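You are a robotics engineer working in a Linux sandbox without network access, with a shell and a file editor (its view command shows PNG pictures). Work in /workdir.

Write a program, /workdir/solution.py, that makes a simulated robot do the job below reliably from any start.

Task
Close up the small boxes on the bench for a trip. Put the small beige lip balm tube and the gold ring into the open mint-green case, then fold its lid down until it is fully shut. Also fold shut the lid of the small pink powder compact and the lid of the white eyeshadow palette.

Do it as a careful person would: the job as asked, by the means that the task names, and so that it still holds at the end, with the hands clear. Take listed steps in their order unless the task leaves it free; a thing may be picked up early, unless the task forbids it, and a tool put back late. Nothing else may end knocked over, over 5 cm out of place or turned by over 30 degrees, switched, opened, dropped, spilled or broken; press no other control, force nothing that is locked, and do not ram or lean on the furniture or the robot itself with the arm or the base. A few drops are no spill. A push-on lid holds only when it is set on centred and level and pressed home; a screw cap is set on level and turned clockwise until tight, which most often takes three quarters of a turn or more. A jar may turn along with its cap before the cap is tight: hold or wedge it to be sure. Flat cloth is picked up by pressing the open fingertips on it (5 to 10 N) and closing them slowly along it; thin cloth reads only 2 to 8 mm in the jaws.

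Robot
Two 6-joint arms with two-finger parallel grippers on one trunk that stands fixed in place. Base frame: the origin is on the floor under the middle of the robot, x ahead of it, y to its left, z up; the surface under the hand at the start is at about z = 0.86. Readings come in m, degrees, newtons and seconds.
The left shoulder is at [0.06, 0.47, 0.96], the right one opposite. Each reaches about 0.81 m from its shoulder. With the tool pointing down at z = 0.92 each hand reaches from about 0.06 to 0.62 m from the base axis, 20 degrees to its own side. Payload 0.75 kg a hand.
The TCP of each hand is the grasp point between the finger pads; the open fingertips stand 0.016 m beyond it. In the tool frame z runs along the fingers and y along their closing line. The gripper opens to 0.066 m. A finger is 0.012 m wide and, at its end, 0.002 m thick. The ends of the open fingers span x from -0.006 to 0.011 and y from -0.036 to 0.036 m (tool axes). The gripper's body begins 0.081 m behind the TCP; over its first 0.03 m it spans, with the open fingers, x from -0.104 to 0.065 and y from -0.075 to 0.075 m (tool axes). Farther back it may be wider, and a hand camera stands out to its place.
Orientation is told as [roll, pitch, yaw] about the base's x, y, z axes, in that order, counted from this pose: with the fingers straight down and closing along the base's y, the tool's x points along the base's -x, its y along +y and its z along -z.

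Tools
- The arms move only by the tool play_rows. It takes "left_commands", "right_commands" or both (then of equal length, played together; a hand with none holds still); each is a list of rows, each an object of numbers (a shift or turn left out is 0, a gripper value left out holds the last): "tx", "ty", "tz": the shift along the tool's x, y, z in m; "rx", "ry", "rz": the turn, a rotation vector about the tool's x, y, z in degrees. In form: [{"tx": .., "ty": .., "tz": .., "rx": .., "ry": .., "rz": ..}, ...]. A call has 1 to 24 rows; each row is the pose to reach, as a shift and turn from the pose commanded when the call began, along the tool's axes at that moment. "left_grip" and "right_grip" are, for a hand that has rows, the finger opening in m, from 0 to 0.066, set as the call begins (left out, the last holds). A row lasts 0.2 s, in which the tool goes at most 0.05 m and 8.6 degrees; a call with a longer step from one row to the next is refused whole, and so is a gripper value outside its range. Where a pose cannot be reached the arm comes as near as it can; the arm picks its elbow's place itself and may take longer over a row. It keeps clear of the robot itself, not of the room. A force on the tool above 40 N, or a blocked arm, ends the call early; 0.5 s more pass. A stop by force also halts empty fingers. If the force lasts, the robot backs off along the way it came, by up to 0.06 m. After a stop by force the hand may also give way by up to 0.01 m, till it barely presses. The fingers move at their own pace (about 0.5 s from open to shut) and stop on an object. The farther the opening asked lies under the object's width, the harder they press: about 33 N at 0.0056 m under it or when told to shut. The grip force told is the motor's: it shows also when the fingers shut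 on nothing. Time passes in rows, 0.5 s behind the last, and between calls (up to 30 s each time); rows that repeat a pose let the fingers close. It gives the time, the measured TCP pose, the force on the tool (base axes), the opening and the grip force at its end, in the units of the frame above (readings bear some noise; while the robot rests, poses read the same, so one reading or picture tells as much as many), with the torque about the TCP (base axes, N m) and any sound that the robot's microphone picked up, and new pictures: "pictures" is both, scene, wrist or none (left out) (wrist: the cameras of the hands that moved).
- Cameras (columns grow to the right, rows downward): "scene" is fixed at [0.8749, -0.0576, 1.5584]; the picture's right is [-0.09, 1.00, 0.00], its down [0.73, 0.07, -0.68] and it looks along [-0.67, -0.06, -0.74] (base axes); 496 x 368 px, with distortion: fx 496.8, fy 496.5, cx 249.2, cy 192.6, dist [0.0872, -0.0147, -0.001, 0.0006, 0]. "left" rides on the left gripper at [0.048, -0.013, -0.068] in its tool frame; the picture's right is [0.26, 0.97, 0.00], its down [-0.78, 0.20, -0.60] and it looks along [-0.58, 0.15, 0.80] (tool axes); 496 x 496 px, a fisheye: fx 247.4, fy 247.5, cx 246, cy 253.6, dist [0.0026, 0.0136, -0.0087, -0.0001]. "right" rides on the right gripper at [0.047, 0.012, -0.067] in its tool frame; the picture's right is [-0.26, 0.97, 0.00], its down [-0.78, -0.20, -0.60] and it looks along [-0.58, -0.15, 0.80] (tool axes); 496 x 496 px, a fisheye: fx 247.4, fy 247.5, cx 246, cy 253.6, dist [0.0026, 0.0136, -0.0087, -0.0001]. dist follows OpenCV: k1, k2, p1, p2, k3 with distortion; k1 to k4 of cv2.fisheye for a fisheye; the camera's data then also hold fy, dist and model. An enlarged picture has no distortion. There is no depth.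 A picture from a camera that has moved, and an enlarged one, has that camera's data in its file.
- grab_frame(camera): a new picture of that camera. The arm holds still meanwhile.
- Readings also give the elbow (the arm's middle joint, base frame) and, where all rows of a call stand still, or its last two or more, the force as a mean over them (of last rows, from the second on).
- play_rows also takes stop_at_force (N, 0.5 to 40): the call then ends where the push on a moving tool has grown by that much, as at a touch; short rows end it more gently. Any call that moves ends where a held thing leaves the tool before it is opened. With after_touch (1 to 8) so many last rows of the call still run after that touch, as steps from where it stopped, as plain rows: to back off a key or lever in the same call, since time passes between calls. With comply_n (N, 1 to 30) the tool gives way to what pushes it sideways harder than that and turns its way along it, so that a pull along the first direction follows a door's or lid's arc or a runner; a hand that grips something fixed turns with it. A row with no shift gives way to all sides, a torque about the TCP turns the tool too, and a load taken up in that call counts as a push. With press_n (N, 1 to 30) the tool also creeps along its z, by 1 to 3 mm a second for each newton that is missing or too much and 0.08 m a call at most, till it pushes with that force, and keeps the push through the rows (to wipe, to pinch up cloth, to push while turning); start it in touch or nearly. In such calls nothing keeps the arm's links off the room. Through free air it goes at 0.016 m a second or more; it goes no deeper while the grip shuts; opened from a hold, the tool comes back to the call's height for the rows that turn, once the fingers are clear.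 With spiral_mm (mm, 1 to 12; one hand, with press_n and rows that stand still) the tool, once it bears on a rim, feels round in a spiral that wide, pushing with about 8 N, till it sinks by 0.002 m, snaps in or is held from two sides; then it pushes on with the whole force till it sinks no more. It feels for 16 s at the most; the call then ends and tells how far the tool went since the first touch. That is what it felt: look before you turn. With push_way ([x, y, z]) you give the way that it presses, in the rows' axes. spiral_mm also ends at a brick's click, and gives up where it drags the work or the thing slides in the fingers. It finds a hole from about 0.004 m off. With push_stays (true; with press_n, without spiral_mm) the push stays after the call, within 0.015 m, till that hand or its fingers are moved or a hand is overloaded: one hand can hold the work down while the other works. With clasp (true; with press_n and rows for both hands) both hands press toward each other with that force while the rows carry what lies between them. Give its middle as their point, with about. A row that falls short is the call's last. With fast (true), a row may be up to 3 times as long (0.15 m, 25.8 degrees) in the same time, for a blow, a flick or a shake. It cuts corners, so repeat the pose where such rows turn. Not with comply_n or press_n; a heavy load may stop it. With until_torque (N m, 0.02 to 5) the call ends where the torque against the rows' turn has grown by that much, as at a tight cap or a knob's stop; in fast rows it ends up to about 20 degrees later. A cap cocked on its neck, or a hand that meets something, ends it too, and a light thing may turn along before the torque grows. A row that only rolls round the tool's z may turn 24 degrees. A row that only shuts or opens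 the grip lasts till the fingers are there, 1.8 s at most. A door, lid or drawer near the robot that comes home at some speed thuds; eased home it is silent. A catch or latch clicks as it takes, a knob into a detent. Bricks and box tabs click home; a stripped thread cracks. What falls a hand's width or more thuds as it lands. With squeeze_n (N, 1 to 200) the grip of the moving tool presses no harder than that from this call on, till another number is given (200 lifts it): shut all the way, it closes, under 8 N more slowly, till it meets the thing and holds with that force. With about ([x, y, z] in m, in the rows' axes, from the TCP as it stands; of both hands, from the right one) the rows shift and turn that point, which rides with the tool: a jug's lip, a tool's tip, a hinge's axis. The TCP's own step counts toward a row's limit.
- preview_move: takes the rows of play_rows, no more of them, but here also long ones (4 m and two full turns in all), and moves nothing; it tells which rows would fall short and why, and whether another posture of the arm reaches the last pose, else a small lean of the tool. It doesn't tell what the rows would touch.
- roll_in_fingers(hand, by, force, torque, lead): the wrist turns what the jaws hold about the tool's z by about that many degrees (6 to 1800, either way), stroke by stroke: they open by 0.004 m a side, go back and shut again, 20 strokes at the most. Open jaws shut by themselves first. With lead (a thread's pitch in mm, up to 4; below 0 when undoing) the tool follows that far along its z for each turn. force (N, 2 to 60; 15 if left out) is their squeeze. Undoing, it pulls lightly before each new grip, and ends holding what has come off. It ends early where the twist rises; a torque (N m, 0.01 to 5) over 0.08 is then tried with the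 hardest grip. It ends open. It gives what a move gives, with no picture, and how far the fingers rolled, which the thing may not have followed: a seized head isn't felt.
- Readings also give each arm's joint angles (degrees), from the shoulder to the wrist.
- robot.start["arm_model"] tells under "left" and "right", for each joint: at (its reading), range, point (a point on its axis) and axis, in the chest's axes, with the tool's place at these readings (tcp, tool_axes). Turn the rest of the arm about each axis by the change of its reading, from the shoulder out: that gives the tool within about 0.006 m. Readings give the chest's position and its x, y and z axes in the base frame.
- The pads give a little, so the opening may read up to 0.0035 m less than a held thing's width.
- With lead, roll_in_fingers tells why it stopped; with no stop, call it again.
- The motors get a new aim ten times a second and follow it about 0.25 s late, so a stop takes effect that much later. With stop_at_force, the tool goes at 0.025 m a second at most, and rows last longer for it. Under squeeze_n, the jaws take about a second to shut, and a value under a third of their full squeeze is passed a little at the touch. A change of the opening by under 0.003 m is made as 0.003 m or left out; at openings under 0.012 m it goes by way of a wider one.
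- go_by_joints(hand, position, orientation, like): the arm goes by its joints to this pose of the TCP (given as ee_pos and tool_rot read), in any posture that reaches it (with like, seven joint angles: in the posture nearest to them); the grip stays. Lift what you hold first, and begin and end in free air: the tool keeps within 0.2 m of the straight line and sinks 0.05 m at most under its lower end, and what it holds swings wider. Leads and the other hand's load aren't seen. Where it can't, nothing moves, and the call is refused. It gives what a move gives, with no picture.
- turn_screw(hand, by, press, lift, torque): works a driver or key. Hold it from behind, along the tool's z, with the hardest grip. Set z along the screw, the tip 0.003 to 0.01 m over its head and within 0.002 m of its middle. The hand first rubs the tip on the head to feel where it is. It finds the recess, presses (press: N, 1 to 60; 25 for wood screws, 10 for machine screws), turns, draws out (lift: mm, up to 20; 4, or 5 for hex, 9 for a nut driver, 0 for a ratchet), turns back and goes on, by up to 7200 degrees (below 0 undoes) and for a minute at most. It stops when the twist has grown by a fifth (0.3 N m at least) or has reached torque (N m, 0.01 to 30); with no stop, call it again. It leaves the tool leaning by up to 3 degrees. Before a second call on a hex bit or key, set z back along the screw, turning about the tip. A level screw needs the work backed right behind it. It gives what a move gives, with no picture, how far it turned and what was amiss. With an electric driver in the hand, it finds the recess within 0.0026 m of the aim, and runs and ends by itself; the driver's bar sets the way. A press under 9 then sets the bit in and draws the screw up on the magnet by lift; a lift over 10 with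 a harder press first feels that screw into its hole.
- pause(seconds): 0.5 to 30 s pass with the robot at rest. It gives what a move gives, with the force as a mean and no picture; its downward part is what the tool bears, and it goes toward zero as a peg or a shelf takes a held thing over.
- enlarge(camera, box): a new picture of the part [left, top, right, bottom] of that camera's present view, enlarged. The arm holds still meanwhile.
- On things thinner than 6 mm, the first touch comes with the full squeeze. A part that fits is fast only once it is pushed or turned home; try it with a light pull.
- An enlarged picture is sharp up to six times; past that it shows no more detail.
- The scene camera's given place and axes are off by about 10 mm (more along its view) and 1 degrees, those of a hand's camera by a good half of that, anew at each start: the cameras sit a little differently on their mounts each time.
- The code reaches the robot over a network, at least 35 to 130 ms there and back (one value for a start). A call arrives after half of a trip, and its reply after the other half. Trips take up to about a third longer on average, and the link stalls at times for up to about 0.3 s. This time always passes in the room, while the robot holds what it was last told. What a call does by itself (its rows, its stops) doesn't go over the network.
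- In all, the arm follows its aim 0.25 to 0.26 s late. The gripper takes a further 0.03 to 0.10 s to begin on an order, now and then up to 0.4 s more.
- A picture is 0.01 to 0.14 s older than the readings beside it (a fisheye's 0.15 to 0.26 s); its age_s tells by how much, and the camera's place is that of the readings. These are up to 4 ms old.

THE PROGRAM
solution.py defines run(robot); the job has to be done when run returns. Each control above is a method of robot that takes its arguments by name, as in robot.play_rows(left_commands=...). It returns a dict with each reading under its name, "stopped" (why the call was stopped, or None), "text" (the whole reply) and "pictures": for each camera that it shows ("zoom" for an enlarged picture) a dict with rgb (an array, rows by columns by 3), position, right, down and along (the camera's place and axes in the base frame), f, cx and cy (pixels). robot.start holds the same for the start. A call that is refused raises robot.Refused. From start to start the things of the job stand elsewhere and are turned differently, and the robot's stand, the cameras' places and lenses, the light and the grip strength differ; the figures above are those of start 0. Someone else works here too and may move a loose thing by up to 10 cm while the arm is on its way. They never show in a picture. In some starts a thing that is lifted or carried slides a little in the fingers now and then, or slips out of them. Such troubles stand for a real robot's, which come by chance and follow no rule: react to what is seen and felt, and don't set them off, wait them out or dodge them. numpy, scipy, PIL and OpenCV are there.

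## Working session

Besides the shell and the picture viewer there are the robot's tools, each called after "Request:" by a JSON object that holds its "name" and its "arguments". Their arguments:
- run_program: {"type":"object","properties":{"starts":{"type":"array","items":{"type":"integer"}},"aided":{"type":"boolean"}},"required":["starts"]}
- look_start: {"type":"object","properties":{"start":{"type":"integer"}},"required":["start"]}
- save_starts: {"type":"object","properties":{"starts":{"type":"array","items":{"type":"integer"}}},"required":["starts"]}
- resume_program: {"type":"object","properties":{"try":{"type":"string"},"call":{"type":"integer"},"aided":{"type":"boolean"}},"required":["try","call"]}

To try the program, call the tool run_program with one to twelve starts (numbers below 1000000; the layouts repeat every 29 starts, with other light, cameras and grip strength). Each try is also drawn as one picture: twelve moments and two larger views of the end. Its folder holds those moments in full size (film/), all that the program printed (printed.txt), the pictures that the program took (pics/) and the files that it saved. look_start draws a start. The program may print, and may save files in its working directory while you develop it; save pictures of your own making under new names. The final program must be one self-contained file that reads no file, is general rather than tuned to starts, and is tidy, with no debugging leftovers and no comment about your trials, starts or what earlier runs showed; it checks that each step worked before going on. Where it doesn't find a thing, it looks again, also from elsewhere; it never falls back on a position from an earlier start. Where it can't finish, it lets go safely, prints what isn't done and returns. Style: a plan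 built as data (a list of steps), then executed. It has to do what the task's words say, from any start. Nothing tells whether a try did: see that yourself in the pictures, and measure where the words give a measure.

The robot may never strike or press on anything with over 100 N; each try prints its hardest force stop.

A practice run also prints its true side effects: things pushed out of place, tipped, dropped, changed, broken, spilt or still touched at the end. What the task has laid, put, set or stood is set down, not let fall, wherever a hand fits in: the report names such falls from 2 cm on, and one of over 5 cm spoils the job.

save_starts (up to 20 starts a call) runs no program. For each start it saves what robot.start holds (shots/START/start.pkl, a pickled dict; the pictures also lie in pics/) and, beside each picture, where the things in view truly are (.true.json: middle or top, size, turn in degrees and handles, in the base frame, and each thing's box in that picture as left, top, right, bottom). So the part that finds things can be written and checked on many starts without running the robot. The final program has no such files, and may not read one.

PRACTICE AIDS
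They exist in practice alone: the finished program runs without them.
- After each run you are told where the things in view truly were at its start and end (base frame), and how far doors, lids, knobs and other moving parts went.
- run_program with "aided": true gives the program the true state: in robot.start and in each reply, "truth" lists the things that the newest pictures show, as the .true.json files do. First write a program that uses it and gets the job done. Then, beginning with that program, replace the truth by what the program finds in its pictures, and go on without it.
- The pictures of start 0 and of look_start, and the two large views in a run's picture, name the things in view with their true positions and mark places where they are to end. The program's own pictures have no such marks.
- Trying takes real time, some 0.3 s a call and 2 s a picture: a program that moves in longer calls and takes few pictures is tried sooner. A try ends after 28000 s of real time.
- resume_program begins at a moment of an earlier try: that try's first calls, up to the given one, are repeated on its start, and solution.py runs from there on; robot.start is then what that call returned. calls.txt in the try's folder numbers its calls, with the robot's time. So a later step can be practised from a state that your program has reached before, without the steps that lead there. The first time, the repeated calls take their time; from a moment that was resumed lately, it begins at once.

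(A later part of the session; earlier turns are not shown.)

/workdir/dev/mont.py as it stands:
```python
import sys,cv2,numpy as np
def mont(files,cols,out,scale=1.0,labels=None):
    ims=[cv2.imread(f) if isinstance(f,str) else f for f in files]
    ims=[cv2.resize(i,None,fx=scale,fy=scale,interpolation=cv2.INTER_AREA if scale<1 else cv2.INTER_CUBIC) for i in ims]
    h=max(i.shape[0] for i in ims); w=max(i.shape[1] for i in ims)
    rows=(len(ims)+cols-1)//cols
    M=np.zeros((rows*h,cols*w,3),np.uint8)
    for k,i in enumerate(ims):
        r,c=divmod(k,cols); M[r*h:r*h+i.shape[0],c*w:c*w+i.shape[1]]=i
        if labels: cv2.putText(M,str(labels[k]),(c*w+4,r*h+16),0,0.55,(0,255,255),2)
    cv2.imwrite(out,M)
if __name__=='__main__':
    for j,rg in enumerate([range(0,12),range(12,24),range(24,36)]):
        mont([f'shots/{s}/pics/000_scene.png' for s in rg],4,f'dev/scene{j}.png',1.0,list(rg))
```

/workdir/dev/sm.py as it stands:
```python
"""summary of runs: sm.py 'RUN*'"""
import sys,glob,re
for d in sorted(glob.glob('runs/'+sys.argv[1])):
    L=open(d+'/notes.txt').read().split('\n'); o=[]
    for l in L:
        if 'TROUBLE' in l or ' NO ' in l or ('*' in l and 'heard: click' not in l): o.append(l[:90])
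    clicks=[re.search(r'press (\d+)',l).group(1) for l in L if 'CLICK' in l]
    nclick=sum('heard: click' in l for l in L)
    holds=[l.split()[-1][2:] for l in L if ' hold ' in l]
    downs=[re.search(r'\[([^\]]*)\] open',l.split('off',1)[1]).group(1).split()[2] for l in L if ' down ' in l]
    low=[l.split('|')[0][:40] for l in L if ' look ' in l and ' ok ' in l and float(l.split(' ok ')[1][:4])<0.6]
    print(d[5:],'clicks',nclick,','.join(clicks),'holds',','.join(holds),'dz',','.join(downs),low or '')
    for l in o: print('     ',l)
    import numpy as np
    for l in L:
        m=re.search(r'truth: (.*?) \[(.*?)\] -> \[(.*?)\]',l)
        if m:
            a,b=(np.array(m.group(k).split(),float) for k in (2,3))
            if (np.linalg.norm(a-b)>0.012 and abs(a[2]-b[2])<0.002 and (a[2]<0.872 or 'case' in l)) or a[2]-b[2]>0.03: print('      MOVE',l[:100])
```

Request:
{"name": "run_program", "arguments": {"starts": [200,201,202,203,204,205,206,207]}}

```text
start 200: the program ran to its end; ended at 363 s after 224 calls; force stops 0; side effects: none; picture: runs/023_start200/film.png
truly, at the start (base frame, m): lip balm tube middle [0.25, -0.082, 0.87], turned -90.0 degrees; denture case middle [0.35, 0.0, 0.88], turned -90.0 degrees; ring middle [0.258, 0.08, 0.863], turned -90.0 degrees; denture case lid middle [0.398, 0.0, 0.938], turned to 100.0 degrees (shut 0.0, open 105.0); pink powder compact lid middle [0.389, -0.2, 0.901], turned to 100.0 degrees (shut 0.0, open 115.0); white eyeshadow palette lid middle [0.394, 0.2, 0.905], turned to 100.0 degrees (shut 0.0, open 115.0); powder compact middle [0.35, -0.2, 0.865], turned -90.0 degrees; eyeshadow palette middle [0.35, 0.2, 0.865], turned -90.0 degrees; measuring jug middle [0.518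, -0.071, 0.925], turned -120.0 degrees; straightening brush middle [0.5, 0.175, 0.877], turned -84.0 degrees; gel brush middle [0.475, -0.245, 0.865], turned -86.0 degrees; honey wax tin middle [0.571, -0.244, 0.89], turned -110.0 degrees; pendant middle [0.605, 0.11, 0.864], turned 82.0 degrees; heated roller middle [0.62, 0.22, 0.891], turned -90.0 degrees; heated roller middle [0.6, 0.27, 0.891], turned -90.0 degrees
truly, at the end (base frame, m): denture case middle [0.349, 0.002, 0.88], turned -90.0 degrees; denture case lid middle [0.348, 0.002, 0.904], turned to -0.0 degrees (shut 0.0, open 105.0); pink powder compact lid middle [0.347, -0.201, 0.873], turned to -0.0 degrees (shut 0.0, open 115.0); white eyeshadow palette lid middle [0.349, 0.202, 0.873], turned to -0.0 degrees (shut 0.0, open 115.0); nail tip stand middle [0.5, -0.42, 0.873], turned -90.0 degrees; powder compact middle [0.348, -0.201, 0.865], turned -89.0 degrees; curling wand middle [0.495, 0.535, 0.877], turned 93.0 degrees; buffing bit middle [0.503, -0.505, 0.871], turned to 0.0 degrees (shut 0.0, open 360.0); eyeshadow palette middle [0.35, 0.202, 0.865], turned -91.0 degrees; nail buffer middle [0.489, -0.585, 0.872], turned 80.0 degrees; gel brush middle [0.475, -0.245, 0.865], turned -86.0 degrees; straightening brush switch middle [0.494, 0.23, 0.89], slid to 0.0 (shut 0.0, open 0.012); nail tip stand middle [0.59, -0.41, 0.873], turned -86.0 degrees; nail polish cap middle [0.58, -0.61, 0.919], turned -74.0 degrees; nail polish cap middle [0.61, -0.56, 0.919], turned -91.0 degrees; heated roller middle [0.6, 0.27, 0.891], turned -90.0 degrees
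truly, parts that move: denture case lid turns from 0 (shut) to 105 (open) degrees: 100 at the start, -0 to 100.1 on the way, -0 at the end; pink powder compact lid turns from 0 (shut) to 115 (open) degrees: 100 at the start, -0 to 100.7 on the way, -0 at the end; white eyeshadow palette lid turns from 0 (shut) to 115 (open) degrees: 100 at the start, -0 to 100.5 on the way, -0 at the end; roller heater switch slides from 0 (shut) to 12 (open) mm: 0 at the start, 0 to 0 on the way, 0 at the end; ultrasonic start button slides from 0 (shut) to 3 (open) mm: -0 at the start, -0 to -0 on the way, -0 at the end; straightening brush switch slides from 0 (shut) to 12 (open) mm: 0 at the start, 0 to 0 on the way, 0 at the end; nail buffer switch slides from 0 (shut) to 12 (open) mm: 0 at the start, 0 to 0 on the way, 0 at the end; curling wand switch slides from 0 (shut) to 12 (open) mm: -0 at the start, -0 to -0 on the way, -0 at the end
All done.

start 201: the program ran to its end; ended at 328 s after 216 calls; force stops 0; side effects: none; picture: runs/023_start201/film.png
truly, at the start (base frame, m): lip balm tube middle [0.35, -0.032, 0.87], turned -90.0 degrees; denture case middle [0.45, 0.05, 0.88], turned -90.0 degrees; ring middle [0.358, 0.13, 0.863], turned -90.0 degrees; denture case lid middle [0.498, 0.05, 0.938], turned to 100.0 degrees (shut 0.0, open 105.0); pink powder compact lid middle [0.489, -0.15, 0.901], turned to 100.0 degrees (shut 0.0, open 115.0); white eyeshadow palette lid middle [0.494, 0.25, 0.905], turned to 100.0 degrees (shut 0.0, open 115.0); eyeshadow palette middle [0.45, 0.25, 0.865], turned -90.0 degrees; powder compact middle [0.45, -0.15, 0.865], turned -90.0 degrees; straightening brush middle [0.6, 0.225, 0.877],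 turned -84.0 degrees; gel brush middle [0.575, -0.195, 0.865], turned -86.0 degrees; measuring jug middle [0.618, -0.021, 0.925], turned -120.0 degrees; heated roller middle [0.7, 0.32, 0.891], turned -90.0 degrees; heated roller middle [0.72, 0.27, 0.891], turned -90.0 degrees; pendant middle [0.705, 0.16, 0.864], turned 82.0 degrees
truly, at the end (base frame, m): denture case middle [0.447, 0.051, 0.88], turned -91.0 degrees; denture case lid middle [0.446, 0.051, 0.904], turned to -0.0 degrees (shut 0.0, open 105.0); pink powder compact lid middle [0.442, -0.153, 0.873], turned to -0.0 degrees (shut 0.0, open 115.0); white eyeshadow palette lid middle [0.445, 0.248, 0.873], turned to -0.0 degrees (shut 0.0, open 115.0); eyeshadow palette middle [0.446, 0.248, 0.865], turned -90.0 degrees; powder compact middle [0.443, -0.153, 0.865], turned -88.0 degrees; buffing bit middle [0.603, -0.455, 0.871], turned to 0.0 degrees (shut 0.0, open 360.0); nail tip stand middle [0.6, -0.37, 0.873], turned -90.0 degrees; straightening brush switch middle [0.594, 0.28, 0.89], slid to 0.0 (shut 0.0, open 0.012); nail buffer middle [0.589, -0.535, 0.872], turned 80.0 degrees; curling wand middle [0.595, 0.585, 0.877], turned 93.0 degrees; gel brush middle [0.575, -0.195, 0.865], turned -86.0 degrees
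truly, parts that move: denture case lid turns from 0 (shut) to 105 (open) degrees: 100 at the start, -0 to 100.1 on the way, -0 at the end; pink powder compact lid turns from 0 (shut) to 115 (open) degrees: 100 at the start, -0 to 100 on the way, -0 at the end; white eyeshadow palette lid turns from 0 (shut) to 115 (open) degrees: 100 at the start, -0 to 100 on the way, -0 at the end; buffing bit turns from 0 (shut) to 360 (open) degrees: 0 at the start, 0 to 0 on the way, 0 at the end; ultrasonic start button slides from 0 (shut) to 3 (open) mm: -0 at the start, -0 to -0 on the way, -0 at the end; curling wand switch slides from 0 (shut) to 12 (open) mm: -0 at the start, -0 to -0 on the way, -0 at the end; wax warmer dial turns from 0 (shut) to 140 (open) degrees: 0 at the start, 0 to 0 on the way, 0 at the end; straightening brush switch slides from 0 (shut) to 12 (open) mm: 0 at the start, 0 to 0 on the way, 0 at the end
All done.

start 202: the program ran to its end; ended at 312 s after 205 calls; force stops 0; side effects: none; picture: runs/023_start202/film.png
truly, at the start (base frame, m): lip balm tube middle [0.25, -0.132, 0.87], turned -90.0 degrees; denture case middle [0.35, -0.05, 0.88], turned -90.0 degrees; ring middle [0.258, 0.03, 0.863], turned -90.0 degrees; denture case lid middle [0.398, -0.05, 0.938], turned to 100.0 degrees (shut 0.0, open 105.0); pink powder compact lid middle [0.389, -0.25, 0.901], turned to 100.0 degrees (shut 0.0, open 115.0); white eyeshadow palette lid middle [0.394, 0.15, 0.905], turned to 100.0 degrees (shut 0.0, open 115.0); powder compact middle [0.35, -0.25, 0.865], turned -90.0 degrees; eyeshadow palette middle [0.35, 0.15, 0.865], turned -90.0 degrees; gel brush middle [0.475, -0.295, 0.865], turned -86.0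 degrees; measuring jug middle [0.518, -0.12, 0.925], turned -120.0 degrees; straightening brush middle [0.499, 0.125, 0.877], turned -84.0 degrees; honey wax tin middle [0.571, -0.294, 0.89], turned -110.0 degrees; nail tip stand middle [0.5, -0.47, 0.873], turned -90.0 degrees; nail gel pot middle [0.63, -0.375, 0.871], turned -90.0 degrees; pendant middle [0.605, 0.06, 0.864], turned 82.0 degrees; heated roller middle [0.6, 0.22, 0.891], turned -90.0 degrees
truly, at the end (base frame, m): denture case middle [0.351, -0.055, 0.88], turned -90.0 degrees; denture case lid middle [0.35, -0.055, 0.904], turned to -0.0 degrees (shut 0.0, open 105.0); pink powder compact lid middle [0.342, -0.251, 0.873], turned to -0.0 degrees (shut 0.0, open 115.0); white eyeshadow palette lid middle [0.347, 0.151, 0.873], turned to -0.0 degrees (shut 0.0, open 115.0); powder compact middle [0.343, -0.251, 0.865], turned -89.0 degrees; curling wand middle [0.495, 0.485, 0.877], turned 93.0 degrees; nail tip stand middle [0.5, -0.47, 0.873], turned -90.0 degrees; gel brush middle [0.475, -0.295, 0.865], turned -86.0 degrees; buffing bit middle [0.503, -0.555, 0.871], turned to 0.0 degrees (shut 0.0, open 360.0); eyeshadow palette middle [0.348, 0.151, 0.865], turned -91.0 degrees; nail buffer middle [0.489, -0.635, 0.872], turned 80.0 degrees; straightening brush switch middle [0.494, 0.18, 0.89], slid to 0.0 (shut 0.0, open 0.012); nail tip stand middle [0.59, -0.46, 0.873], turned -86.0 degrees; honey wax tin middle [0.571, -0.294, 0.89], turned -110.0 degrees; nail polish cap middle [0.61, -0.61, 0.919], turned -91.0 degrees; nail gel pot middle [0.63, -0.375, 0.871], turned -90.0 degrees
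truly, parts that move: denture case lid turns from 0 (shut) to 105 (open) degrees: 100 at the start, -0 to 100.1 on the way, -0 at the end; pink powder compact lid turns from 0 (shut) to 115 (open) degrees: 100 at the start, -0 to 100 on the way, -0 at the end; white eyeshadow palette lid turns from 0 (shut) to 115 (open) degrees: 100 at the start, -0 to 100 on the way, -0 at the end; ultrasonic start button slides from 0 (shut) to 3 (open) mm: -0 at the start, -0 to -0 on the way, -0 at the end; curling wand switch slides from 0 (shut) to 12 (open) mm: -0 at the start, -0 to -0 on the way, -0 at the end; straightening brush switch slides from 0 (shut) to 12 (open) mm: 0 at the start, 0 to 0 on the way, 0 at the end; ultrasonic cleaner lid turns from 0 (shut) to 100 (open) degrees: -0 at the start, -0 to -0 on the way, -0 at the end; buffing bit turns from 0 (shut) to 360 (open) degrees: 0 at the start, 0 to 0 on the way, 0 at the end
All done.

start 203: the program ran to its end; ended at 339 s after 210 calls; force stops 0; side effects: none; picture: runs/023_start203/film.png
truly, at the start (base frame, m): lip balm tube middle [0.4, -0.182, 0.87], turned -90.0 degrees; denture case middle [0.5, -0.1, 0.88], turned -90.0 degrees; ring middle [0.408, -0.02, 0.863], turned -90.0 degrees; denture case lid middle [0.548, -0.1, 0.938], turned to 100.0 degrees (shut 0.0, open 105.0); pink powder compact lid middle [0.539, -0.3, 0.901], turned to 100.0 degrees (shut 0.0, open 115.0); white eyeshadow palette lid middle [0.544, 0.1, 0.905], turned to 100.0 degrees (shut 0.0, open 115.0); eyeshadow palette middle [0.5, 0.1, 0.865], turned -90.0 degrees; powder compact middle [0.5, -0.3, 0.865], turned -90.0 degrees; measuring jug middle [0.668, -0.17, 0.925], turned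 -120.0 degrees; straightening brush middle [0.649, 0.075, 0.877], turned -84.0 degrees; gel brush middle [0.625, -0.345, 0.865], turned -86.0 degrees
truly, at the end (base frame, m): denture case middle [0.496, -0.101, 0.88], turned -92.0 degrees; denture case lid middle [0.495, -0.101, 0.904], turned to -0.0 degrees (shut 0.0, open 105.0); pink powder compact lid middle [0.489, -0.302, 0.873], turned to -0.0 degrees (shut 0.0, open 115.0); white eyeshadow palette lid middle [0.5, 0.099, 0.873], turned to -0.0 degrees (shut 0.0, open 115.0); powder compact middle [0.49, -0.302, 0.865], turned -89.0 degrees; curling wand middle [0.645, 0.435, 0.877], turned 93.0 degrees; gel brush middle [0.625, -0.345, 0.865], turned -86.0 degrees
truly, parts that move: denture case lid turns from 0 (shut) to 105 (open) degrees: 100 at the start, -0 to 100.1 on the way, -0 at the end; pink powder compact lid turns from 0 (shut) to 115 (open) degrees: 100 at the start, -0 to 100 on the way, -0 at the end; white eyeshadow palette lid turns from 0 (shut) to 115 (open) degrees: 100 at the start, -0 to 100 on the way, -0 at the end; straightening brush switch slides from 0 (shut) to 12 (open) mm: 0 at the start, 0 to 0 on the way, 0 at the end; ultrasonic cleaner lid turns from 0 (shut) to 100 (open) degrees: -0 at the start, -0 to -0 on the way, -0 at the end; ultrasonic start button slides from 0 (shut) to 3 (open) mm: -0 at the start, -0 to -0 on the way, -0 at the end; nail lamp button slides from 0 (shut) to 3 (open) mm: -0 at the start, -0 to -0 on the way, -0 at the end; buffing bit turns from 0 (shut) to 360 (open) degrees: 0 at the start, 0 to 0 on the way, 0 at the end
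All done.

start 204: the program ran to its end; ended at 312 s after 204 calls; force stops 0; side effects: none; picture: runs/023_start204/film.png
truly, at the start (base frame, m): lip balm tube middle [0.25, -0.182, 0.87], turned -90.0 degrees; denture case middle [0.35, -0.1, 0.88], turned -90.0 degrees; ring middle [0.258, -0.02, 0.863], turned -90.0 degrees; denture case lid middle [0.398, -0.1, 0.938], turned to 100.0 degrees (shut 0.0, open 105.0); pink powder compact lid middle [0.389, -0.3, 0.901], turned to 100.0 degrees (shut 0.0, open 115.0); white eyeshadow palette lid middle [0.394, 0.1, 0.905], turned to 100.0 degrees (shut 0.0, open 115.0); powder compact middle [0.35, -0.3, 0.865], turned -90.0 degrees; gel brush middle [0.475, -0.345, 0.865], turned -86.0 degrees; eyeshadow palette middle [0.35, 0.1, 0.865], turned -90.0 degrees; honey wax tin middle [0.571, -0.344, 0.89], turned -110.0 degrees; measuring jug middle [0.518, -0.171, 0.925], turned -120.0 degrees; nail tip stand middle [0.5, -0.52, 0.873], turned -90.0 degrees; straightening brush middle [0.499, 0.075, 0.877], turned -84.0 degrees; nail gel pot middle [0.63, -0.425, 0.871], turned -90.0 degrees; wax warmer dial middle [0.658, -0.32, 0.885], turned to 0.0 degrees (shut 0.0, open 140.0); nail tip stand middle [0.59, -0.51, 0.873], turned -86.0 degrees
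truly, at the end (base frame, m): denture case middle [0.348, -0.098, 0.88], turned -91.0 degrees; denture case lid middle [0.347, -0.098, 0.904], turned to -0.0 degrees (shut 0.0, open 105.0); pink powder compact lid middle [0.344, -0.299, 0.873], turned to -0.0 degrees (shut 0.0, open 115.0); white eyeshadow palette lid middle [0.346, 0.101, 0.873], turned to -0.0 degrees (shut 0.0, open 115.0); powder compact middle [0.345, -0.299, 0.865], turned -89.0 degrees; curling wand middle [0.495, 0.435, 0.877], turned 93.0 degrees; gel brush middle [0.475, -0.345, 0.865], turned -86.0 degrees; nail tip stand middle [0.5, -0.52, 0.873], turned -90.0 degrees; buffing bit middle [0.503, -0.605, 0.871], turned to 0.0 degrees (shut 0.0, open 360.0); honey wax tin middle [0.571, -0.344, 0.89], turned -110.0 degrees; nail tip stand middle [0.59, -0.51, 0.873], turned -86.0 degrees; measuring jug middle [0.518, -0.171, 0.925], turned -120.0 degrees; eyeshadow palette middle [0.347, 0.101, 0.865], turned -91.0 degrees; nail gel pot middle [0.63, -0.425, 0.871], turned -90.0 degrees; straightening brush switch middle [0.494, 0.13, 0.89], slid to 0.0 (shut 0.0, open 0.012); hair dryer middle [0.553, 0.719, 0.898], turned -90.0 degrees
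truly, parts that move: denture case lid turns from 0 (shut) to 105 (open) degrees: 100 at the start, -0 to 100.1 on the way, -0 at the end; pink powder compact lid turns from 0 (shut) to 115 (open) degrees: 100 at the start, -0 to 100 on the way, -0 at the end; white eyeshadow palette lid turns from 0 (shut) to 115 (open) degrees: 100 at the start, -0 to 100 on the way, -0 at the end; wax warmer dial turns from 0 (shut) to 140 (open) degrees: 0 at the start, 0 to 0 on the way, 0 at the end; buffing bit turns from 0 (shut) to 360 (open) degrees: 0 at the start, 0 to 0 on the way, 0 at the end; ultrasonic start button slides from 0 (shut) to 3 (open) mm: -0 at the start, -0 to -0 on the way, -0 at the end; straightening brush switch slides from 0 (shut) to 12 (open) mm: 0 at the start, 0 to 0 on the way, 0 at the end; nail buffer switch slides from 0 (shut) to 12 (open) mm: 0 at the start, 0 to 0 on the way, 0 at the end
All done.

start 205: the program ran to its end; ended at 368 s after 236 calls; force stops 0; side effects: none; picture: runs/023_start205/film.png
truly, at the start (base frame, m): lip balm tube middle [0.25, -0.082, 0.87], turned -90.0 degrees; denture case middle [0.35, 0.0, 0.88], turned -90.0 degrees; ring middle [0.258, 0.08, 0.863], turned -90.0 degrees; denture case lid middle [0.398, 0.0, 0.938], turned to 100.0 degrees (shut 0.0, open 105.0); pink powder compact lid middle [0.389, -0.2, 0.901], turned to 100.0 degrees (shut 0.0, open 115.0); white eyeshadow palette lid middle [0.394, 0.2, 0.905], turned to 100.0 degrees (shut 0.0, open 115.0); eyeshadow palette middle [0.35, 0.2, 0.865], turned -90.0 degrees; powder compact middle [0.35, -0.2, 0.865], turned -90.0 degrees; measuring jug middle [0.518, -0.07, 0.925], turned -120.0 degrees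; straightening brush middle [0.499, 0.175, 0.877], turned -84.0 degrees; straightening brush switch middle [0.494, 0.23, 0.89], slid to 0.0 (shut 0.0, open 0.012); gel brush middle [0.475, -0.245, 0.865], turned -86.0 degrees; honey wax tin middle [0.571, -0.244, 0.89], turned -110.0 degrees; pendant middle [0.605, 0.11, 0.864], turned 82.0 degrees; heated roller middle [0.6, 0.27, 0.891], turned -90.0 degrees; heated roller middle [0.62, 0.22, 0.891], turned -90.0 degrees
truly, at the end (base frame, m): denture case middle [0.353, -0.002, 0.88], turned -90.0 degrees; denture case lid middle [0.352, -0.002, 0.904], turned to -0.0 degrees (shut 0.0, open 105.0); pink powder compact lid middle [0.344, -0.202, 0.873], turned to -0.0 degrees (shut 0.0, open 115.0); white eyeshadow palette lid middle [0.35, 0.197, 0.873], turned to -0.0 degrees (shut 0.0, open 115.0); curling wand middle [0.495, 0.535, 0.877], turned 93.0 degrees; nail tip stand middle [0.5, -0.42, 0.873], turned -90.0 degrees; eyeshadow palette middle [0.351, 0.197, 0.865], turned -89.0 degrees; powder compact middle [0.345, -0.201, 0.865], turned -88.0 degrees; buffing bit middle [0.503, -0.505, 0.871], turned to 0.0 degrees (shut 0.0, open 360.0); straightening brush switch middle [0.494, 0.23, 0.89], slid to 0.0 (shut 0.0, open 0.012); nail buffer middle [0.489, -0.585, 0.872], turned 80.0 degrees; gel brush middle [0.475, -0.245, 0.865], turned -86.0 degrees; nail tip stand middle [0.59, -0.41, 0.873], turned -86.0 degrees; nail polish cap middle [0.58, -0.61, 0.919], turned -74.0 degrees; nail polish cap middle [0.61, -0.56, 0.919], turned -91.0 degrees; heated roller middle [0.6, 0.27, 0.891], turned -90.0 degrees
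truly, parts that move: denture case lid turns from 0 (shut) to 105 (open) degrees: 100 at the start, -0 to 100.1 on the way, -0 at the end; pink powder compact lid turns from 0 (shut) to 115 (open) degrees: 100 at the start, -0 to 100.6 on the way, -0 at the end; white eyeshadow palette lid turns from 0 (shut) to 115 (open) degrees: 100 at the start, -0 to 100.6 on the way, -0 at the end; straightening brush switch slides from 0 (shut) to 12 (open) mm: 0 at the start, 0 to 0 on the way, 0 at the end; ultrasonic start button slides from 0 (shut) to 3 (open) mm: -0 at the start, -0 to -0 on the way, -0 at the end; curling wand switch slides from 0 (shut) to 12 (open) mm: -0 at the start, -0 to -0 on the way, -0 at the end; buffing bit turns from 0 (shut) to 360 (open) degrees: 0 at the start, 0 to 0 on the way, 0 at the end; nail buffer switch slides from 0 (shut) to 12 (open) mm: 0 at the start, 0 to 0 on the way, 0 at the end
All done.

start 206: the program ran to its end; ended at 387 s after 240 calls; force stops 0; side effects: none; picture: runs/023_start206/film.png
truly, at the start (base frame, m): lip balm tube middle [0.3, -0.082, 0.87], turned -90.0 degrees; denture case middle [0.4, 0.0, 0.88], turned -90.0 degrees; ring middle [0.308, 0.08, 0.863], turned -90.0 degrees; denture case lid middle [0.448, 0.0, 0.938], turned to 100.0 degrees (shut 0.0, open 105.0); pink powder compact lid middle [0.439, -0.2, 0.901], turned to 100.0 degrees (shut 0.0, open 115.0); white eyeshadow palette lid middle [0.444, 0.2, 0.905], turned to 100.0 degrees (shut 0.0, open 115.0); eyeshadow palette middle [0.4, 0.2, 0.865], turned -90.0 degrees; powder compact middle [0.4, -0.2, 0.865], turned -90.0 degrees; straightening brush switch middle [0.544, 0.23, 0.89], slid to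 0.0 (shut 0.0, open 0.012); straightening brush middle [0.549, 0.175, 0.877], turned -84.0 degrees; measuring jug middle [0.568, -0.07, 0.925], turned -120.0 degrees; gel brush middle [0.525, -0.245, 0.865], turned -86.0 degrees; heated roller middle [0.65, 0.27, 0.891], turned -90.0 degrees; heated roller middle [0.67, 0.22, 0.891], turned -90.0 degrees; pendant middle [0.655, 0.11, 0.864], turned 82.0 degrees; honey wax tin middle [0.621, -0.244, 0.89], turned -110.0 degrees
truly, at the end (base frame, m): denture case middle [0.397, 0.003, 0.88], turned -90.0 degrees; denture case lid middle [0.396, 0.003, 0.904], turned to -0.0 degrees (shut 0.0, open 105.0); pink powder compact lid middle [0.399, -0.199, 0.873], turned to -0.0 degrees (shut 0.0, open 115.0); white eyeshadow palette lid middle [0.444, 0.2, 0.905], turned to 100.0 degrees (shut 0.0, open 115.0); eyeshadow palette middle [0.4, 0.2, 0.865], turned -90.0 degrees; powder compact middle [0.4, -0.199, 0.865], turned -90.0 degrees; curling wand middle [0.545, 0.535, 0.877], turned 93.0 degrees; nail tip stand middle [0.55, -0.42, 0.873], turned -90.0 degrees; buffing bit middle [0.553, -0.505, 0.871], turned to 0.0 degrees (shut 0.0, open 360.0); straightening brush switch middle [0.544, 0.23, 0.89], slid to 0.0 (shut 0.0, open 0.012); gel brush middle [0.525, -0.245, 0.865], turned -86.0 degrees; nail buffer middle [0.539, -0.585, 0.872], turned 80.0 degrees; nail tip stand middle [0.64, -0.41, 0.873], turned -86.0 degrees; straightening brush middle [0.549, 0.175, 0.877], turned -84.0 degrees; nail polish cap middle [0.63, -0.61, 0.919], turned -74.0 degrees; heated roller middle [0.65, 0.27, 0.891], turned -90.0 degrees
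truly, parts that move: denture case lid turns from 0 (shut) to 105 (open) degrees: 100 at the start, -0 to 100.1 on the way, -0 at the end; pink powder compact lid turns from 0 (shut) to 115 (open) degrees: 100 at the start, -0 to 100 on the way, -0 at the end; white eyeshadow palette lid turns from 0 (shut) to 115 (open) degrees: 100 at the start, 100 to 100 on the way, 100 at the end; straightening brush switch slides from 0 (shut) to 12 (open) mm: 0 at the start, 0 to 0 on the way, 0 at the end; ultrasonic start button slides from 0 (shut) to 3 (open) mm: -0 at the start, -0 to -0 on the way, -0 at the end; buffing bit turns from 0 (shut) to 360 (open) degrees: 0 at the start, 0 to 0 on the way, 0 at the end; nail buffer switch slides from 0 (shut) to 12 (open) mm: 0 at the start, 0 to 0 on the way, 0 at the end; ultrasonic cleaner lid turns from 0 (shut) to 100 (open) degrees: -0 at the start, -0 to -0 on the way, -0 at the end
shut the eyeshadow palette: the white eyeshadow palette is not where it was
shut the eyeshadow palette: the white eyeshadow palette is not where it was
shut the eyeshadow palette: the white eyeshadow palette is not where it was
shut the eyeshadow palette: the white eyeshadow palette is not where it was
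shut the eyeshadow palette: the white eyeshadow palette is not where it was
shut the eyeshadow palette: the white eyeshadow palette is not where it was
shut the eyeshadow palette: the white eyeshadow palette is not where it was
Not done: shut the eyeshadow palette

start 207: the program ran to its end; ended at 383 s after 242 calls; force stops 0; side effects: none; picture: runs/023_start207/film.png
truly, at the start (base frame, m): lip balm tube middle [0.25, -0.082, 0.87], turned -90.0 degrees; denture case middle [0.35, 0.0, 0.88], turned -90.0 degrees; ring middle [0.258, 0.08, 0.863], turned -90.0 degrees; denture case lid middle [0.398, 0.0, 0.938], turned to 100.0 degrees (shut 0.0, open 105.0); pink powder compact lid middle [0.389, -0.2, 0.901], turned to 100.0 degrees (shut 0.0, open 115.0); white eyeshadow palette lid middle [0.394, 0.2, 0.905], turned to 100.0 degrees (shut 0.0, open 115.0); eyeshadow palette middle [0.35, 0.2, 0.865], turned -90.0 degrees; straightening brush middle [0.499, 0.175, 0.877], turned -84.0 degrees; powder compact middle [0.35, -0.2, 0.865], turned -90.0 degrees; measuring jug middle [0.518, -0.07, 0.925], turned -120.0 degrees; gel brush middle [0.475, -0.245, 0.865], turned -86.0 degrees; heated roller middle [0.6, 0.27, 0.891], turned -90.0 degrees; heated roller middle [0.62, 0.22, 0.891], turned -90.0 degrees; pendant middle [0.605, 0.11, 0.864], turned 82.0 degrees; honey wax tin middle [0.571, -0.244, 0.89], turned -110.0 degrees; curling wand middle [0.495, 0.535, 0.877], turned 93.0 degrees
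truly, at the end (base frame, m): denture case middle [0.349, 0.001, 0.88], turned -91.0 degrees; denture case lid middle [0.348, 0.001, 0.904], turned to -0.0 degrees (shut 0.0, open 105.0); pink powder compact lid middle [0.344, -0.199, 0.873], turned to -0.0 degrees (shut 0.0, open 115.0); white eyeshadow palette lid middle [0.352, 0.193, 0.873], turned to -0.0 degrees (shut 0.0, open 115.0); nail tip stand middle [0.5, -0.42, 0.873], turned -90.0 degrees; curling wand middle [0.495, 0.535, 0.877], turned 93.0 degrees; buffing bit middle [0.503, -0.505, 0.871], turned to 0.0 degrees (shut 0.0, open 360.0); powder compact middle [0.345, -0.199, 0.865], turned -89.0 degrees; eyeshadow palette middle [0.353, 0.193, 0.865], turned -90.0 degrees; nail buffer middle [0.489, -0.585, 0.872], turned 80.0 degrees; gel brush middle [0.475, -0.245, 0.865], turned -86.0 degrees; straightening brush switch middle [0.494, 0.23, 0.89], slid to 0.0 (shut 0.0, open 0.012); nail tip stand middle [0.59, -0.41, 0.873], turned -86.0 degrees; nail polish cap middle [0.58, -0.61, 0.919], turned -74.0 degrees; nail polish cap middle [0.61, -0.56, 0.919], turned -91.0 degrees; heated roller middle [0.6, 0.27, 0.891], turned -90.0 degrees
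truly, parts that move: denture case lid turns from 0 (shut) to 105 (open) degrees: 100 at the start, -0 to 100.1 on the way, -0 at the end; pink powder compact lid turns from 0 (shut) to 115 (open) degrees: 100 at the start, -0 to 100 on the way, -0 at the end; white eyeshadow palette lid turns from 0 (shut) to 115 (open) degrees: 100 at the start, -0 to 100 on the way, -0 at the end; roller heater switch slides from 0 (shut) to 12 (open) mm: 0 at the start, 0 to 0 on the way, 0 at the end; straightening brush switch slides from 0 (shut) to 12 (open) mm: 0 at the start, 0 to 0 on the way, 0 at the end; buffing bit turns from 0 (shut) to 360 (open) degrees: 0 at the start, 0 to 0 on the way, 0 at the end; nail buffer switch slides from 0 (shut) to 12 (open) mm: 0 at the start, 0 to 0 on the way, 0 at the end; curling wand switch slides from 0 (shut) to 12 (open) mm: -0 at the start, -0 to -0 on the way, -0 at the end
put the ring into the case: the gold ring is not where it was
All done.
```

```bash
cd /workdir; python3 dev/sm.py '023*'; grep -n -A14 'look . eyes' runs/023_start206/notes.txt | tail -48 | cut -c1-150; grep -h slid runs/023*/notes.txt | cut -d']' -f2- | tr '\n' ';'
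```

```text
023_start200 clicks 3 8,8,16 holds 022,022,022,022 dz -0.3,0.4,1.7,0.4,2.3,4.6,0.5 
      [11] look r lip  NO 0.71F 3s h1.6
      [15] look l lip  NO 0.64F 4s h1.2 |eyes 353 197 h-0 lid 100.5/None
      [19] look r lip  NO 0.61F 1s h1.0
      [23] look l lip  NO 0.61F 1s h1.2
023_start201 clicks 3 8,12,12 holds 0221,0218,0218,0218 dz -2.,-0.5,1.6,-0.7,1.7,0.4,1.6 
      [4] look r dent NO 0.73F 9s h0.2 |powd 449 -167 h-5 lid 105.6/None |lip  360 -42 h-95 |rin
023_start202 clicks 3 8,16,16 holds 0219,0219,0219,0219 dz -0.9,-0.,0.6,-0.2,-0.1,2.4,-0.2 
023_start203 clicks 3 8,8,12 holds 0218,0218,023,023 dz 0.1,-0.5,1.8,-0.5,3.5,3.2,5.2 
      [163] look r eyes NO 0.34F 3s h1.0
023_start204 clicks 3 12,16,8 holds 022,022,0216,0216 dz -1.5,-0.2,0.1,-0.8,1.9,0.7,0.5 
023_start205 clicks 3 8,12,16 holds 0218,0218,0218,0218 dz -0.1,0.5,1.5,-0.6,2.1,3.1,0.6 
      [13] look r lip  NO 0.69F 1s h0.5
      [17] look l lip  NO 0.73F 1s h0.5
      [21] look r lip  NO 0.59F 1s h0.4
      [25] look l lip  NO 0.60F 1s h0.6
023_start206 clicks 2 12,16 holds 0218,0218,0218,0218 dz 0.7,0.1,1.7,-0.4,0.5,6.7 
      [171] look l eyes NO 0.62F 3s h-1.0 |eyes 471 199 h180 lid 74.9/None
      [171] TROUBLE the white eyeshadow palette is not where it was
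      [177] look l eyes NO 0.72F 4s h-1.0 |eyes 471 199 h180 lid 74.9/None
      [188] look l eyes NO 0.65F 3s h-1.0 |eyes 402 199 h1 lid 51.9/None
      [188] TROUBLE the white eyeshadow palette is not where it was
      [197] look l eyes NO 0.70F 3s h-1.0 |eyes 402 199 h1 lid 49.2/None
      [197] TROUBLE the white eyeshadow palette is not where it was
      [206] look l eyes NO 0.66F 4s h-0.9 |eyes 402 199 h0 lid 46.9/None
      [206] TROUBLE the white eyeshadow palette is not where it was
      [215] look l eyes NO 0.67 4s h-0.9 |eyes 402 199 h0 lid 46.1/None
      [215] TROUBLE the white eyeshadow palette is not where it was
      [224] look l eyes NO 0.68F 4s h-1.0 |eyes 402 199 h1 lid 45.4/None
      [224] TROUBLE the white eyeshadow palette is not where it was
      [233] look l eyes NO 0.65F 3s h-0.8 |eyes 402 199 h0 lid 44.1/None
      [233] TROUBLE the white eyeshadow palette is not where it was
023_start207 clicks 3 8,12 holds 022,022,0232,0232 dz -1.6,-0.7,-0.8,-0.4,-0.6,1.4,1.8 
      [13] look r lip  NO 0.88F 1s h-0.6
      [17] look l lip  NO 0.63F 1s h-0.2
      [21] look r lip  NO 0.60F 1s h-0.6
      [25] look l lip  NO 0.60F 1s h0.2
      [76] look l ring NO 0.76F 1s h1.5 |ring 254 84 h179
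      [76] TROUBLE the gold ring is not where it was
59:[166] look l eyes ok 0.84F 3s h-0.9 |eyes 471 199 h180 lid 74.9/None
60-[166]   reach_over: l (45, 42) cost 2.3 awk 1.7
61:[171] look l eyes NO 0.62F 3s h-1.0 |eyes 471 199 h180 lid 74.9/None
62-[171] TROUBLE the white eyeshadow palette is not where it was
63:[177] look l eyes NO 0.72F 4s h-1.0 |eyes 471 199 h180 lid 74.9/None
64:[181] look l eyes ok 0.73F 3s h-1.1 |eyes 402 200 h1 lid 59.5/None
65:[184] look l eyes ok 0.77 0s h-1.0 |eyes 402 199 h1 lid 51.9/None
66-[184]   reach_over: l (0, 42) cost 0.0 awk 0.0
67:[188] look l eyes NO 0.65F 3s h-1.0 |eyes 402 199 h1 lid 51.9/None
68-[188] TROUBLE the white eyeshadow palette is not where it was
69:[193] look l eyes ok 0.77 0s h-1.0 |eyes 402 199 h1 lid 49.2/None
70-[193]   reach_over: l (-15, 42) cost 0.2 awk 0.2
71:[197] look l eyes NO 0.70F 3s h-1.0 |eyes 402 199 h1 lid 49.2/None
72-[197] TROUBLE the white eyeshadow palette is not where it was
73:[202] look l eyes ok 0.74 0s h-0.9 |eyes 402 199 h0 lid 46.9/None
74-[202]   reach_over: l (15, 42) cost 0.2 awk 0.2
75:[206] look l eyes NO 0.66F 4s h-0.9 |eyes 402 199 h0 lid 46.9/None
76-[206] TROUBLE the white eyeshadow palette is not where it was
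77:[211] look l eyes ok 0.74 0s h-0.9 |eyes 402 199 h0 lid 46.1/None
78-[211]   reach_over: l (0, 48) cost 0.5 awk 0.5
79:[215] look l eyes NO 0.67 4s h-0.9 |eyes 402 199 h0 lid 46.1/None
80-[215] TROUBLE the white eyeshadow palette is not where it was
81:[220] look l eyes ok 0.74 0s h-0.9 |eyes 402 199 h1 lid 45.4/None
82-[220]   reach_over: l (-15, 48) cost 0.7 awk 0.7
83:[224] look l eyes NO 0.68F 4s h-1.0 |eyes 402 199 h1 lid 45.4/None
84-[224] TROUBLE the white eyeshadow palette is not where it was
85:[229] look l eyes ok 0.73 0s h-0.8 |eyes 402 199 h0 lid 44.1/None
86-[229]   reach_over: l (15, 48) cost 0.7 awk 0.7
87:[233] look l eyes NO 0.65F 3s h-0.8 |eyes 402 199 h0 lid 44.1/None
88-[233] TROUBLE the white eyeshadow palette is not where it was
89:[238] look l eyes ok 0.76 0s h-0.8 |eyes 402 199 h0 lid 44.1/None
   slid [ 1.  0. -2.] 1deg;   slid ? (not measured);   slid [-1. -0. -2.] 1deg;   slid [ 1. -0. -1.] 0deg;   slid [-0.  0. -2.] 1deg;   slid [ 1.  0. -0.] 2deg;   slid [-1.  0. -2.] 1deg;   slid ? (not measured);   slid [-0.  0. -2.] 1deg;   slid ? (not measured);   slid [ 0.  0. -2.] 1deg;   slid ? (not measured);   slid [-1.  0. -2.] 1deg;   slid ? (not measured);   slid [ 0.  1. -3.] 1deg;   slid ? (not measured);
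```

```bash
cd /workdir; cat dev/rl.py
```

```text
"""replay single looks: rl.py 'RUN*:k,k' ; draws the picture with the prior outline and the best hypothesis, prints all hypotheses"""
import sys; sys.path.insert(0,'dev')
from tref import *
from mont import mont
import glob
_conv=sol.Bench._convincing
def conv(s,picture,thing,scene,found,afresh):
    r=_conv(s,picture,thing,scene,found,afresh); s.__dict__.setdefault('dbg',[]).append((thing,found,afresh,r)); return r
sol.Bench._convincing=conv
def looks(run,ks=None):
    log=pickle.load(open(run+'/log.pkl','rb'))
    for k,b,arm,shot,T in frames(run):
        st=log[k][2].get('state')
        if st is None or (ks and k not in ks): continue
        b.mean,b.cov,b.known=st['mean'].copy(),st['cov'].copy(),{sol.THINGS[i] for i in st['known']}; b.touched={sol.THINGS[i] for i in st['touched']}
        arm.joints_at_picture=st['jp']; arm.mount=st['mount']
        pic=arm.picture(shot); arm.load=st['load'] and sol.Load(sol.THINGS[st['load'][0]],st['load'][1],np.eye(4))
        if arm.load: pic.hide(arm.mount,arm.load.points)
        b.dbg=[]
        yield k,b,arm,pic,T,st
if __name__=='__main__':
    ims=[]
    for spec in sys.argv[1:]:
        r,ks=spec.split(':')
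        for k,b,arm,pic,T,st in looks(sorted(glob.glob('runs/'+r))[-1],list(map(int,ks.split(',')))):
            th=sol.THINGS[st['wanted']]
            m0=b.mean.copy(); ok=b.locate(arm,pic,th,True); scene=b._view(arm,th)
            print(spec,k,th.name,ok)
            for t,f,a,r_ in b.dbg: print('    ','F' if a else ' ',r_,round(float(f.share),2),f.hits.tolist(),f.seen.tolist(),f.expected.tolist(),round(float(f.surprise),1),(f.mean-m0)[b.slot[th]].round(3).tolist())
            im=np.uint8(pic.rgb[...,::-1]).copy(); cam,fr=scene(m0); im[~pic.clear]//=2
            for p in pic.outline(cam,th.parts,fr).pixels: cv2.circle(im,tuple(np.int32(p)),1,(0,0,255),-1)
            fs=[f for t,f,a,r_ in b.dbg if not a] or [f for t,f,a,r_ in b.dbg]
            ims+=[im,draw(pic,scene,max(fs,key=lambda f:f.evidence).mean if fs else m0,th,496,f'{r} {k}')]
    mont(ims,4,'dev/m.png',0.8)
```

```bash
cd /workdir; sed -n '1,58p' runs/023_start206/notes.txt | grep look | cut -c1-200 | head -8; python3 dev/rl.py '023_start206:166,177,181,184' | cut -c1-150
```

```text
[4] look r dent ok 0.81F 8s h0.2 |dent 406 -3 h-1 lid 99.5/None |powd 404 -202 h-1 lid 100.0/None |lip  306 -84 h-91 |ring 317 77 h175
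[7] look r dent ok 0.85 3s h0.9 |dent 401 -4 h1 lid 99.5/None
[11] look r lip  ok 0.87 4s h1.6 |lip  301 -87 h-90
[15] look r lip  ok 0.84 0s h1.5 |lip  302 -86 h-89
[17] look r lip  ok 0.81 0s h2.6 |lip  302 -86 h-89
[27] look r dent ok 0.92 0s h2.5 |dent 401 -3 h1 lid 94.7/None
[43] look r dent ok 0.88 3s h2.4 |dent 401 -7 h1 lid 99.2/None |eyes 400 198 h-179 lid 80.1/None
[47] look r dent ok 0.85 0s h2.3 |dent 401 -7 h1 lid 99.2/None
023_start206:166,177,181,184 166 white eyeshadow palette True
       True 0.65 [51, 53, 48] [56, 126, 51] [56, 126, 51] 1.5 [0.006, -0.005, 0.377, -1.769]
     F False 0.77 [91, 33, 136] [107, 87, 144] [107, 99, 144] 0.9 [-0.002, 0.0, 180.241, 0.59]
     F True 0.84 [42, 75, 0] [46, 93, 0] [46, 112, 0] 0.2 [0.071, -0.001, -0.057, -1.412]
     F False 0.66 [51, 54, 48] [56, 126, 51] [56, 126, 51] 1.4 [0.006, -0.005, 0.37, -1.734]
     F False 0.57 [62, 20, 65] [88, 90, 81] [88, 90, 81] 4.8 [0.034, 0.026, 90.134, 1.319]
     F False 0.39 [46, 13, 60] [95, 83, 126] [95, 83, 126] 4.5 [0.034, 0.012, 270.915, 3.639]
     F False 0.58 [52, 17, 84] [86, 64, 116] [96, 87, 129] 12.0 [0.054, -0.001, 179.124, -10.4]
023_start206:166,177,181,184 177 white eyeshadow palette False
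       False 0.49 [0, 123, 0] [64, 125, 60] [64, 125, 60] 0.9 [0.007, -0.0, 0.393, 6.12]
       False 0.19 [13, 14, 20] [66, 120, 63] [66, 120, 63] 3.0 [-0.015, -0.001, -6.293, -1.1]
     F False 0.69 [72, 46, 72] [80, 117, 77] [83, 117, 77] 4.9 [-0.068, -0.0, 180.515, -17.609]
     F False 0.68 [78, 44, 73] [88, 117, 83] [88, 120, 83] 0.6 [-0.062, -0.0, 0.527, -5.379]
     F False 0.69 [46, 0, 37] [65, 0, 55] [107, 98, 146] 2.0 [-0.131, -0.004, 0.18, 0.0]
     F False 0.35 [24, 29, 40] [89, 95, 84] [89, 108, 84] 4.8 [-0.046, 0.027, 89.908, 1.82]
     F False 0.61 [42, 19, 41] [52, 66, 50] [91, 111, 88] 5.0 [-0.085, -0.033, 269.95, 5.374]
     F False 0.72 [0, 51, 0] [0, 71, 0] [71, 125, 67] 0.0 [-0.137, -0.002, 180.593, 0.005]
023_start206:166,177,181,184 181 white eyeshadow palette True
       False 0.27 [37, 11, 0] [44, 92, 41] [44, 92, 41] 3.0 [-0.012, -0.0, 0.617, -10.282]
     F True 0.73 [60, 37, 64] [73, 80, 69] [73, 80, 69] 4.3 [-0.07, 0.002, -179.259, -15.547]
     F False 0.6 [60, 43, 29] [68, 87, 64] [68, 87, 64] 0.9 [-0.065, 0.002, 0.766, -0.924]
     F False 0.6 [63, 22, 41] [75, 72, 64] [75, 72, 64] 2.2 [-0.039, 0.029, 90.079, -1.412]
     F False 0.46 [55, 29, 17] [79, 69, 70] [79, 69, 70] 3.0 [-0.039, 0.024, 270.302, -7.436]
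     F False 0.54 [40, 0, 39] [75, 0, 71] [87, 74, 82] 0.0 [-0.134, 0.002, 0.791, 0.0]
     F False 0.47 [30, 18, 38] [56, 67, 59] [75, 77, 71] 3.8 [-0.078, -0.032, 270.566, 5.391]
023_start206:166,177,181,184 184 white eyeshadow palette True
       True 0.77 [81, 38, 76] [84, 91, 78] [84, 91, 78] 2.7 [0.001, -0.002, -0.006, -12.94]
```

View /workdir/dev/m.png

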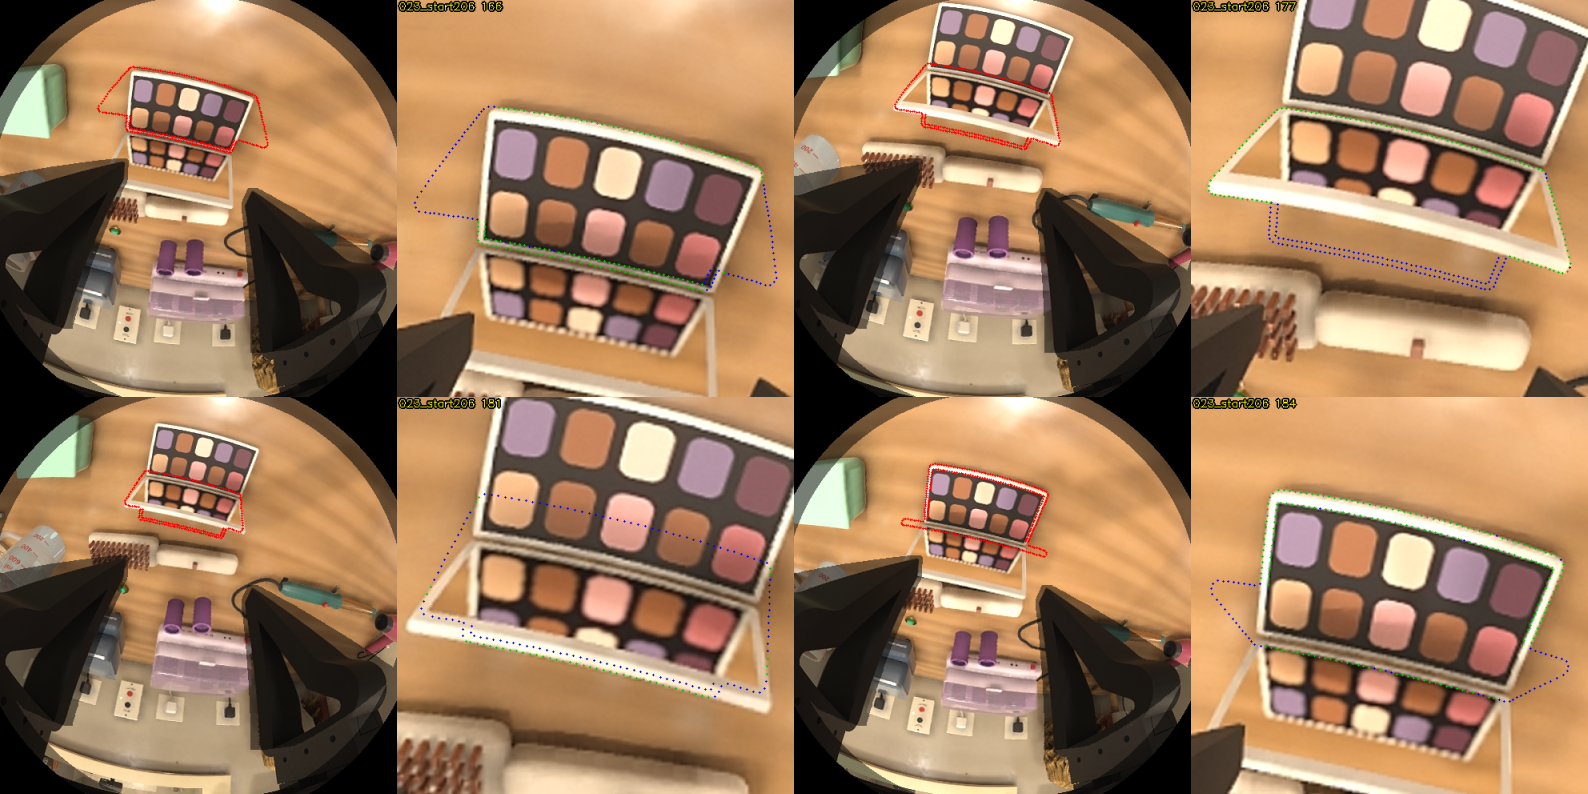

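```bash
cd /workdir; python3 dev/rl.py '023_start207:13,17,76' '023_start200:11' '023_start205:13,17' | cut -c1-130 | awk '/^023/{n=0} n++<5'; grep -E "look" runs/023_start207/notes.txt | head -9 | cut -c1-160
```

```text
023_start207:13,17,76 13 lip balm tube False
     F False 0.88 [18, 18] [21, 20] [30, 20] 0.0 [0.247, -0.079, 269.324, 0.0]
     F False 0.64 [22, 7] [31, 14] [31, 20] 0.1 [0.247, -0.078, 84.289, 0.0]
     F False 0.27 [5, 5] [24, 13] [24, 13] 0.1 [0.495, -0.059, 340.331, 0.0]
     F False 0.34 [7, 5] [21, 14] [21, 14] 0.0 [0.496, -0.063, 164.145, 0.0]
023_start207:13,17,76 17 lip balm tube False
     F False 0.63 [16, 6] [21, 14] [21, 14] 0.2 [0.513, 0.198, 277.101, 0.0]
     F False 0.53 [11, 8] [22, 14] [22, 14] 0.1 [0.513, 0.203, 99.988, 0.0]
     F False 0.61 [14, 9] [23, 15] [23, 15] 0.1 [0.493, 0.108, 272.299, 0.0]
     F False 0.4 [11, 7] [27, 18] [27, 18] 0.1 [0.352, 0.199, 174.468, 0.0]
023_start207:13,17,76 76 gold ring False
       False 0.01 [0, 1, 0] [51, 30, 14] [51, 30, 14] 0.0 [0.004, 0.007, 7.985, 0.0]
     F False 0.7 [16, 7, 8] [23, 9, 12] [41, 24, 12] 0.0 [0.014, 0.055, -0.537, 0.0]
     F False 0.61 [15, 5, 0] [24, 9, 0] [41, 24, 11] 0.0 [0.015, 0.055, 180.202, 0.0]
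     F False 0.76 [18, 7, 0] [24, 9, 0] [41, 24, 11] 0.0 [0.015, 0.055, 243.302, 0.0]
023_start200:11 11 lip balm tube False
     F False 0.65 [17, 17] [32, 20] [32, 20] 0.3 [0.253, -0.087, 85.69, 0.0]
     F False 0.65 [18, 16] [32, 20] [32, 20] 0.8 [0.253, -0.087, 270.059, 0.0]
     F False 0.48 [12, 10] [28, 18] [28, 18] 0.1 [0.346, -0.195, 3.779, 0.0]
     F False 0.56 [18, 7] [27, 18] [27, 18] 0.0 [0.346, -0.195, 179.108, 0.0]
023_start205:13,17 13 lip balm tube False
     F False 0.61 [16, 15] [30, 21] [30, 21] 0.0 [0.257, -0.077, 86.425, 0.0]
     F False 0.67 [16, 18] [31, 20] [31, 20] 0.0 [0.257, -0.077, 271.811, 0.0]
     F False 0.54 [15, 10] [28, 18] [28, 18] 0.0 [0.35, -0.182, 179.567, 0.0]
     F False 0.54 [13, 12] [28, 18] [28, 18] 0.3 [0.35, -0.182, 5.158, 0.0]
023_start205:13,17 17 lip balm tube False
     F False 0.65 [14, 8] [21, 13] [21, 13] 0.1 [0.515, 0.204, 276.03, 0.0]
     F False 0.66 [17, 6] [22, 13] [22, 13] 0.2 [0.514, 0.204, 97.364, 0.0]
     F False 0.51 [18, 7] [30, 19] [30, 19] 0.8 [0.353, 0.154, 186.006, 0.0]
     F False 0.57 [17, 6] [24, 16] [24, 16] 0.0 [0.368, 0.254, 177.033, 0.0]
[4] look r dent ok 0.84F 9s h-0.1 |dent 354 -1 h-2 lid 99.5/None |powd 346 -201 h-2 lid 100.1/None
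[8] look l dent ok 0.91 5s h-0.5 |dent 350 2 h-1 lid 99.4/None |eyes 356 201 h-1 lid 98.5/None |ring 263 83 h177
[13] look r lip  NO 0.88F 1s h-0.6
[17] look l lip  NO 0.63F 1s h-0.2
[21] look r lip  NO 0.60F 1s h-0.6
[25] look l lip  NO 0.60F 1s h0.2
[29] look r lip  ok 0.98F 1s h0.1 |lip  246 -81 h-90
[32] look r lip  ok 0.90 0s h0.2 |lip  246 -80 h-90
[36] look r lip  ok 0.93 0s h0.6 |lip  247 -82 h-90
```

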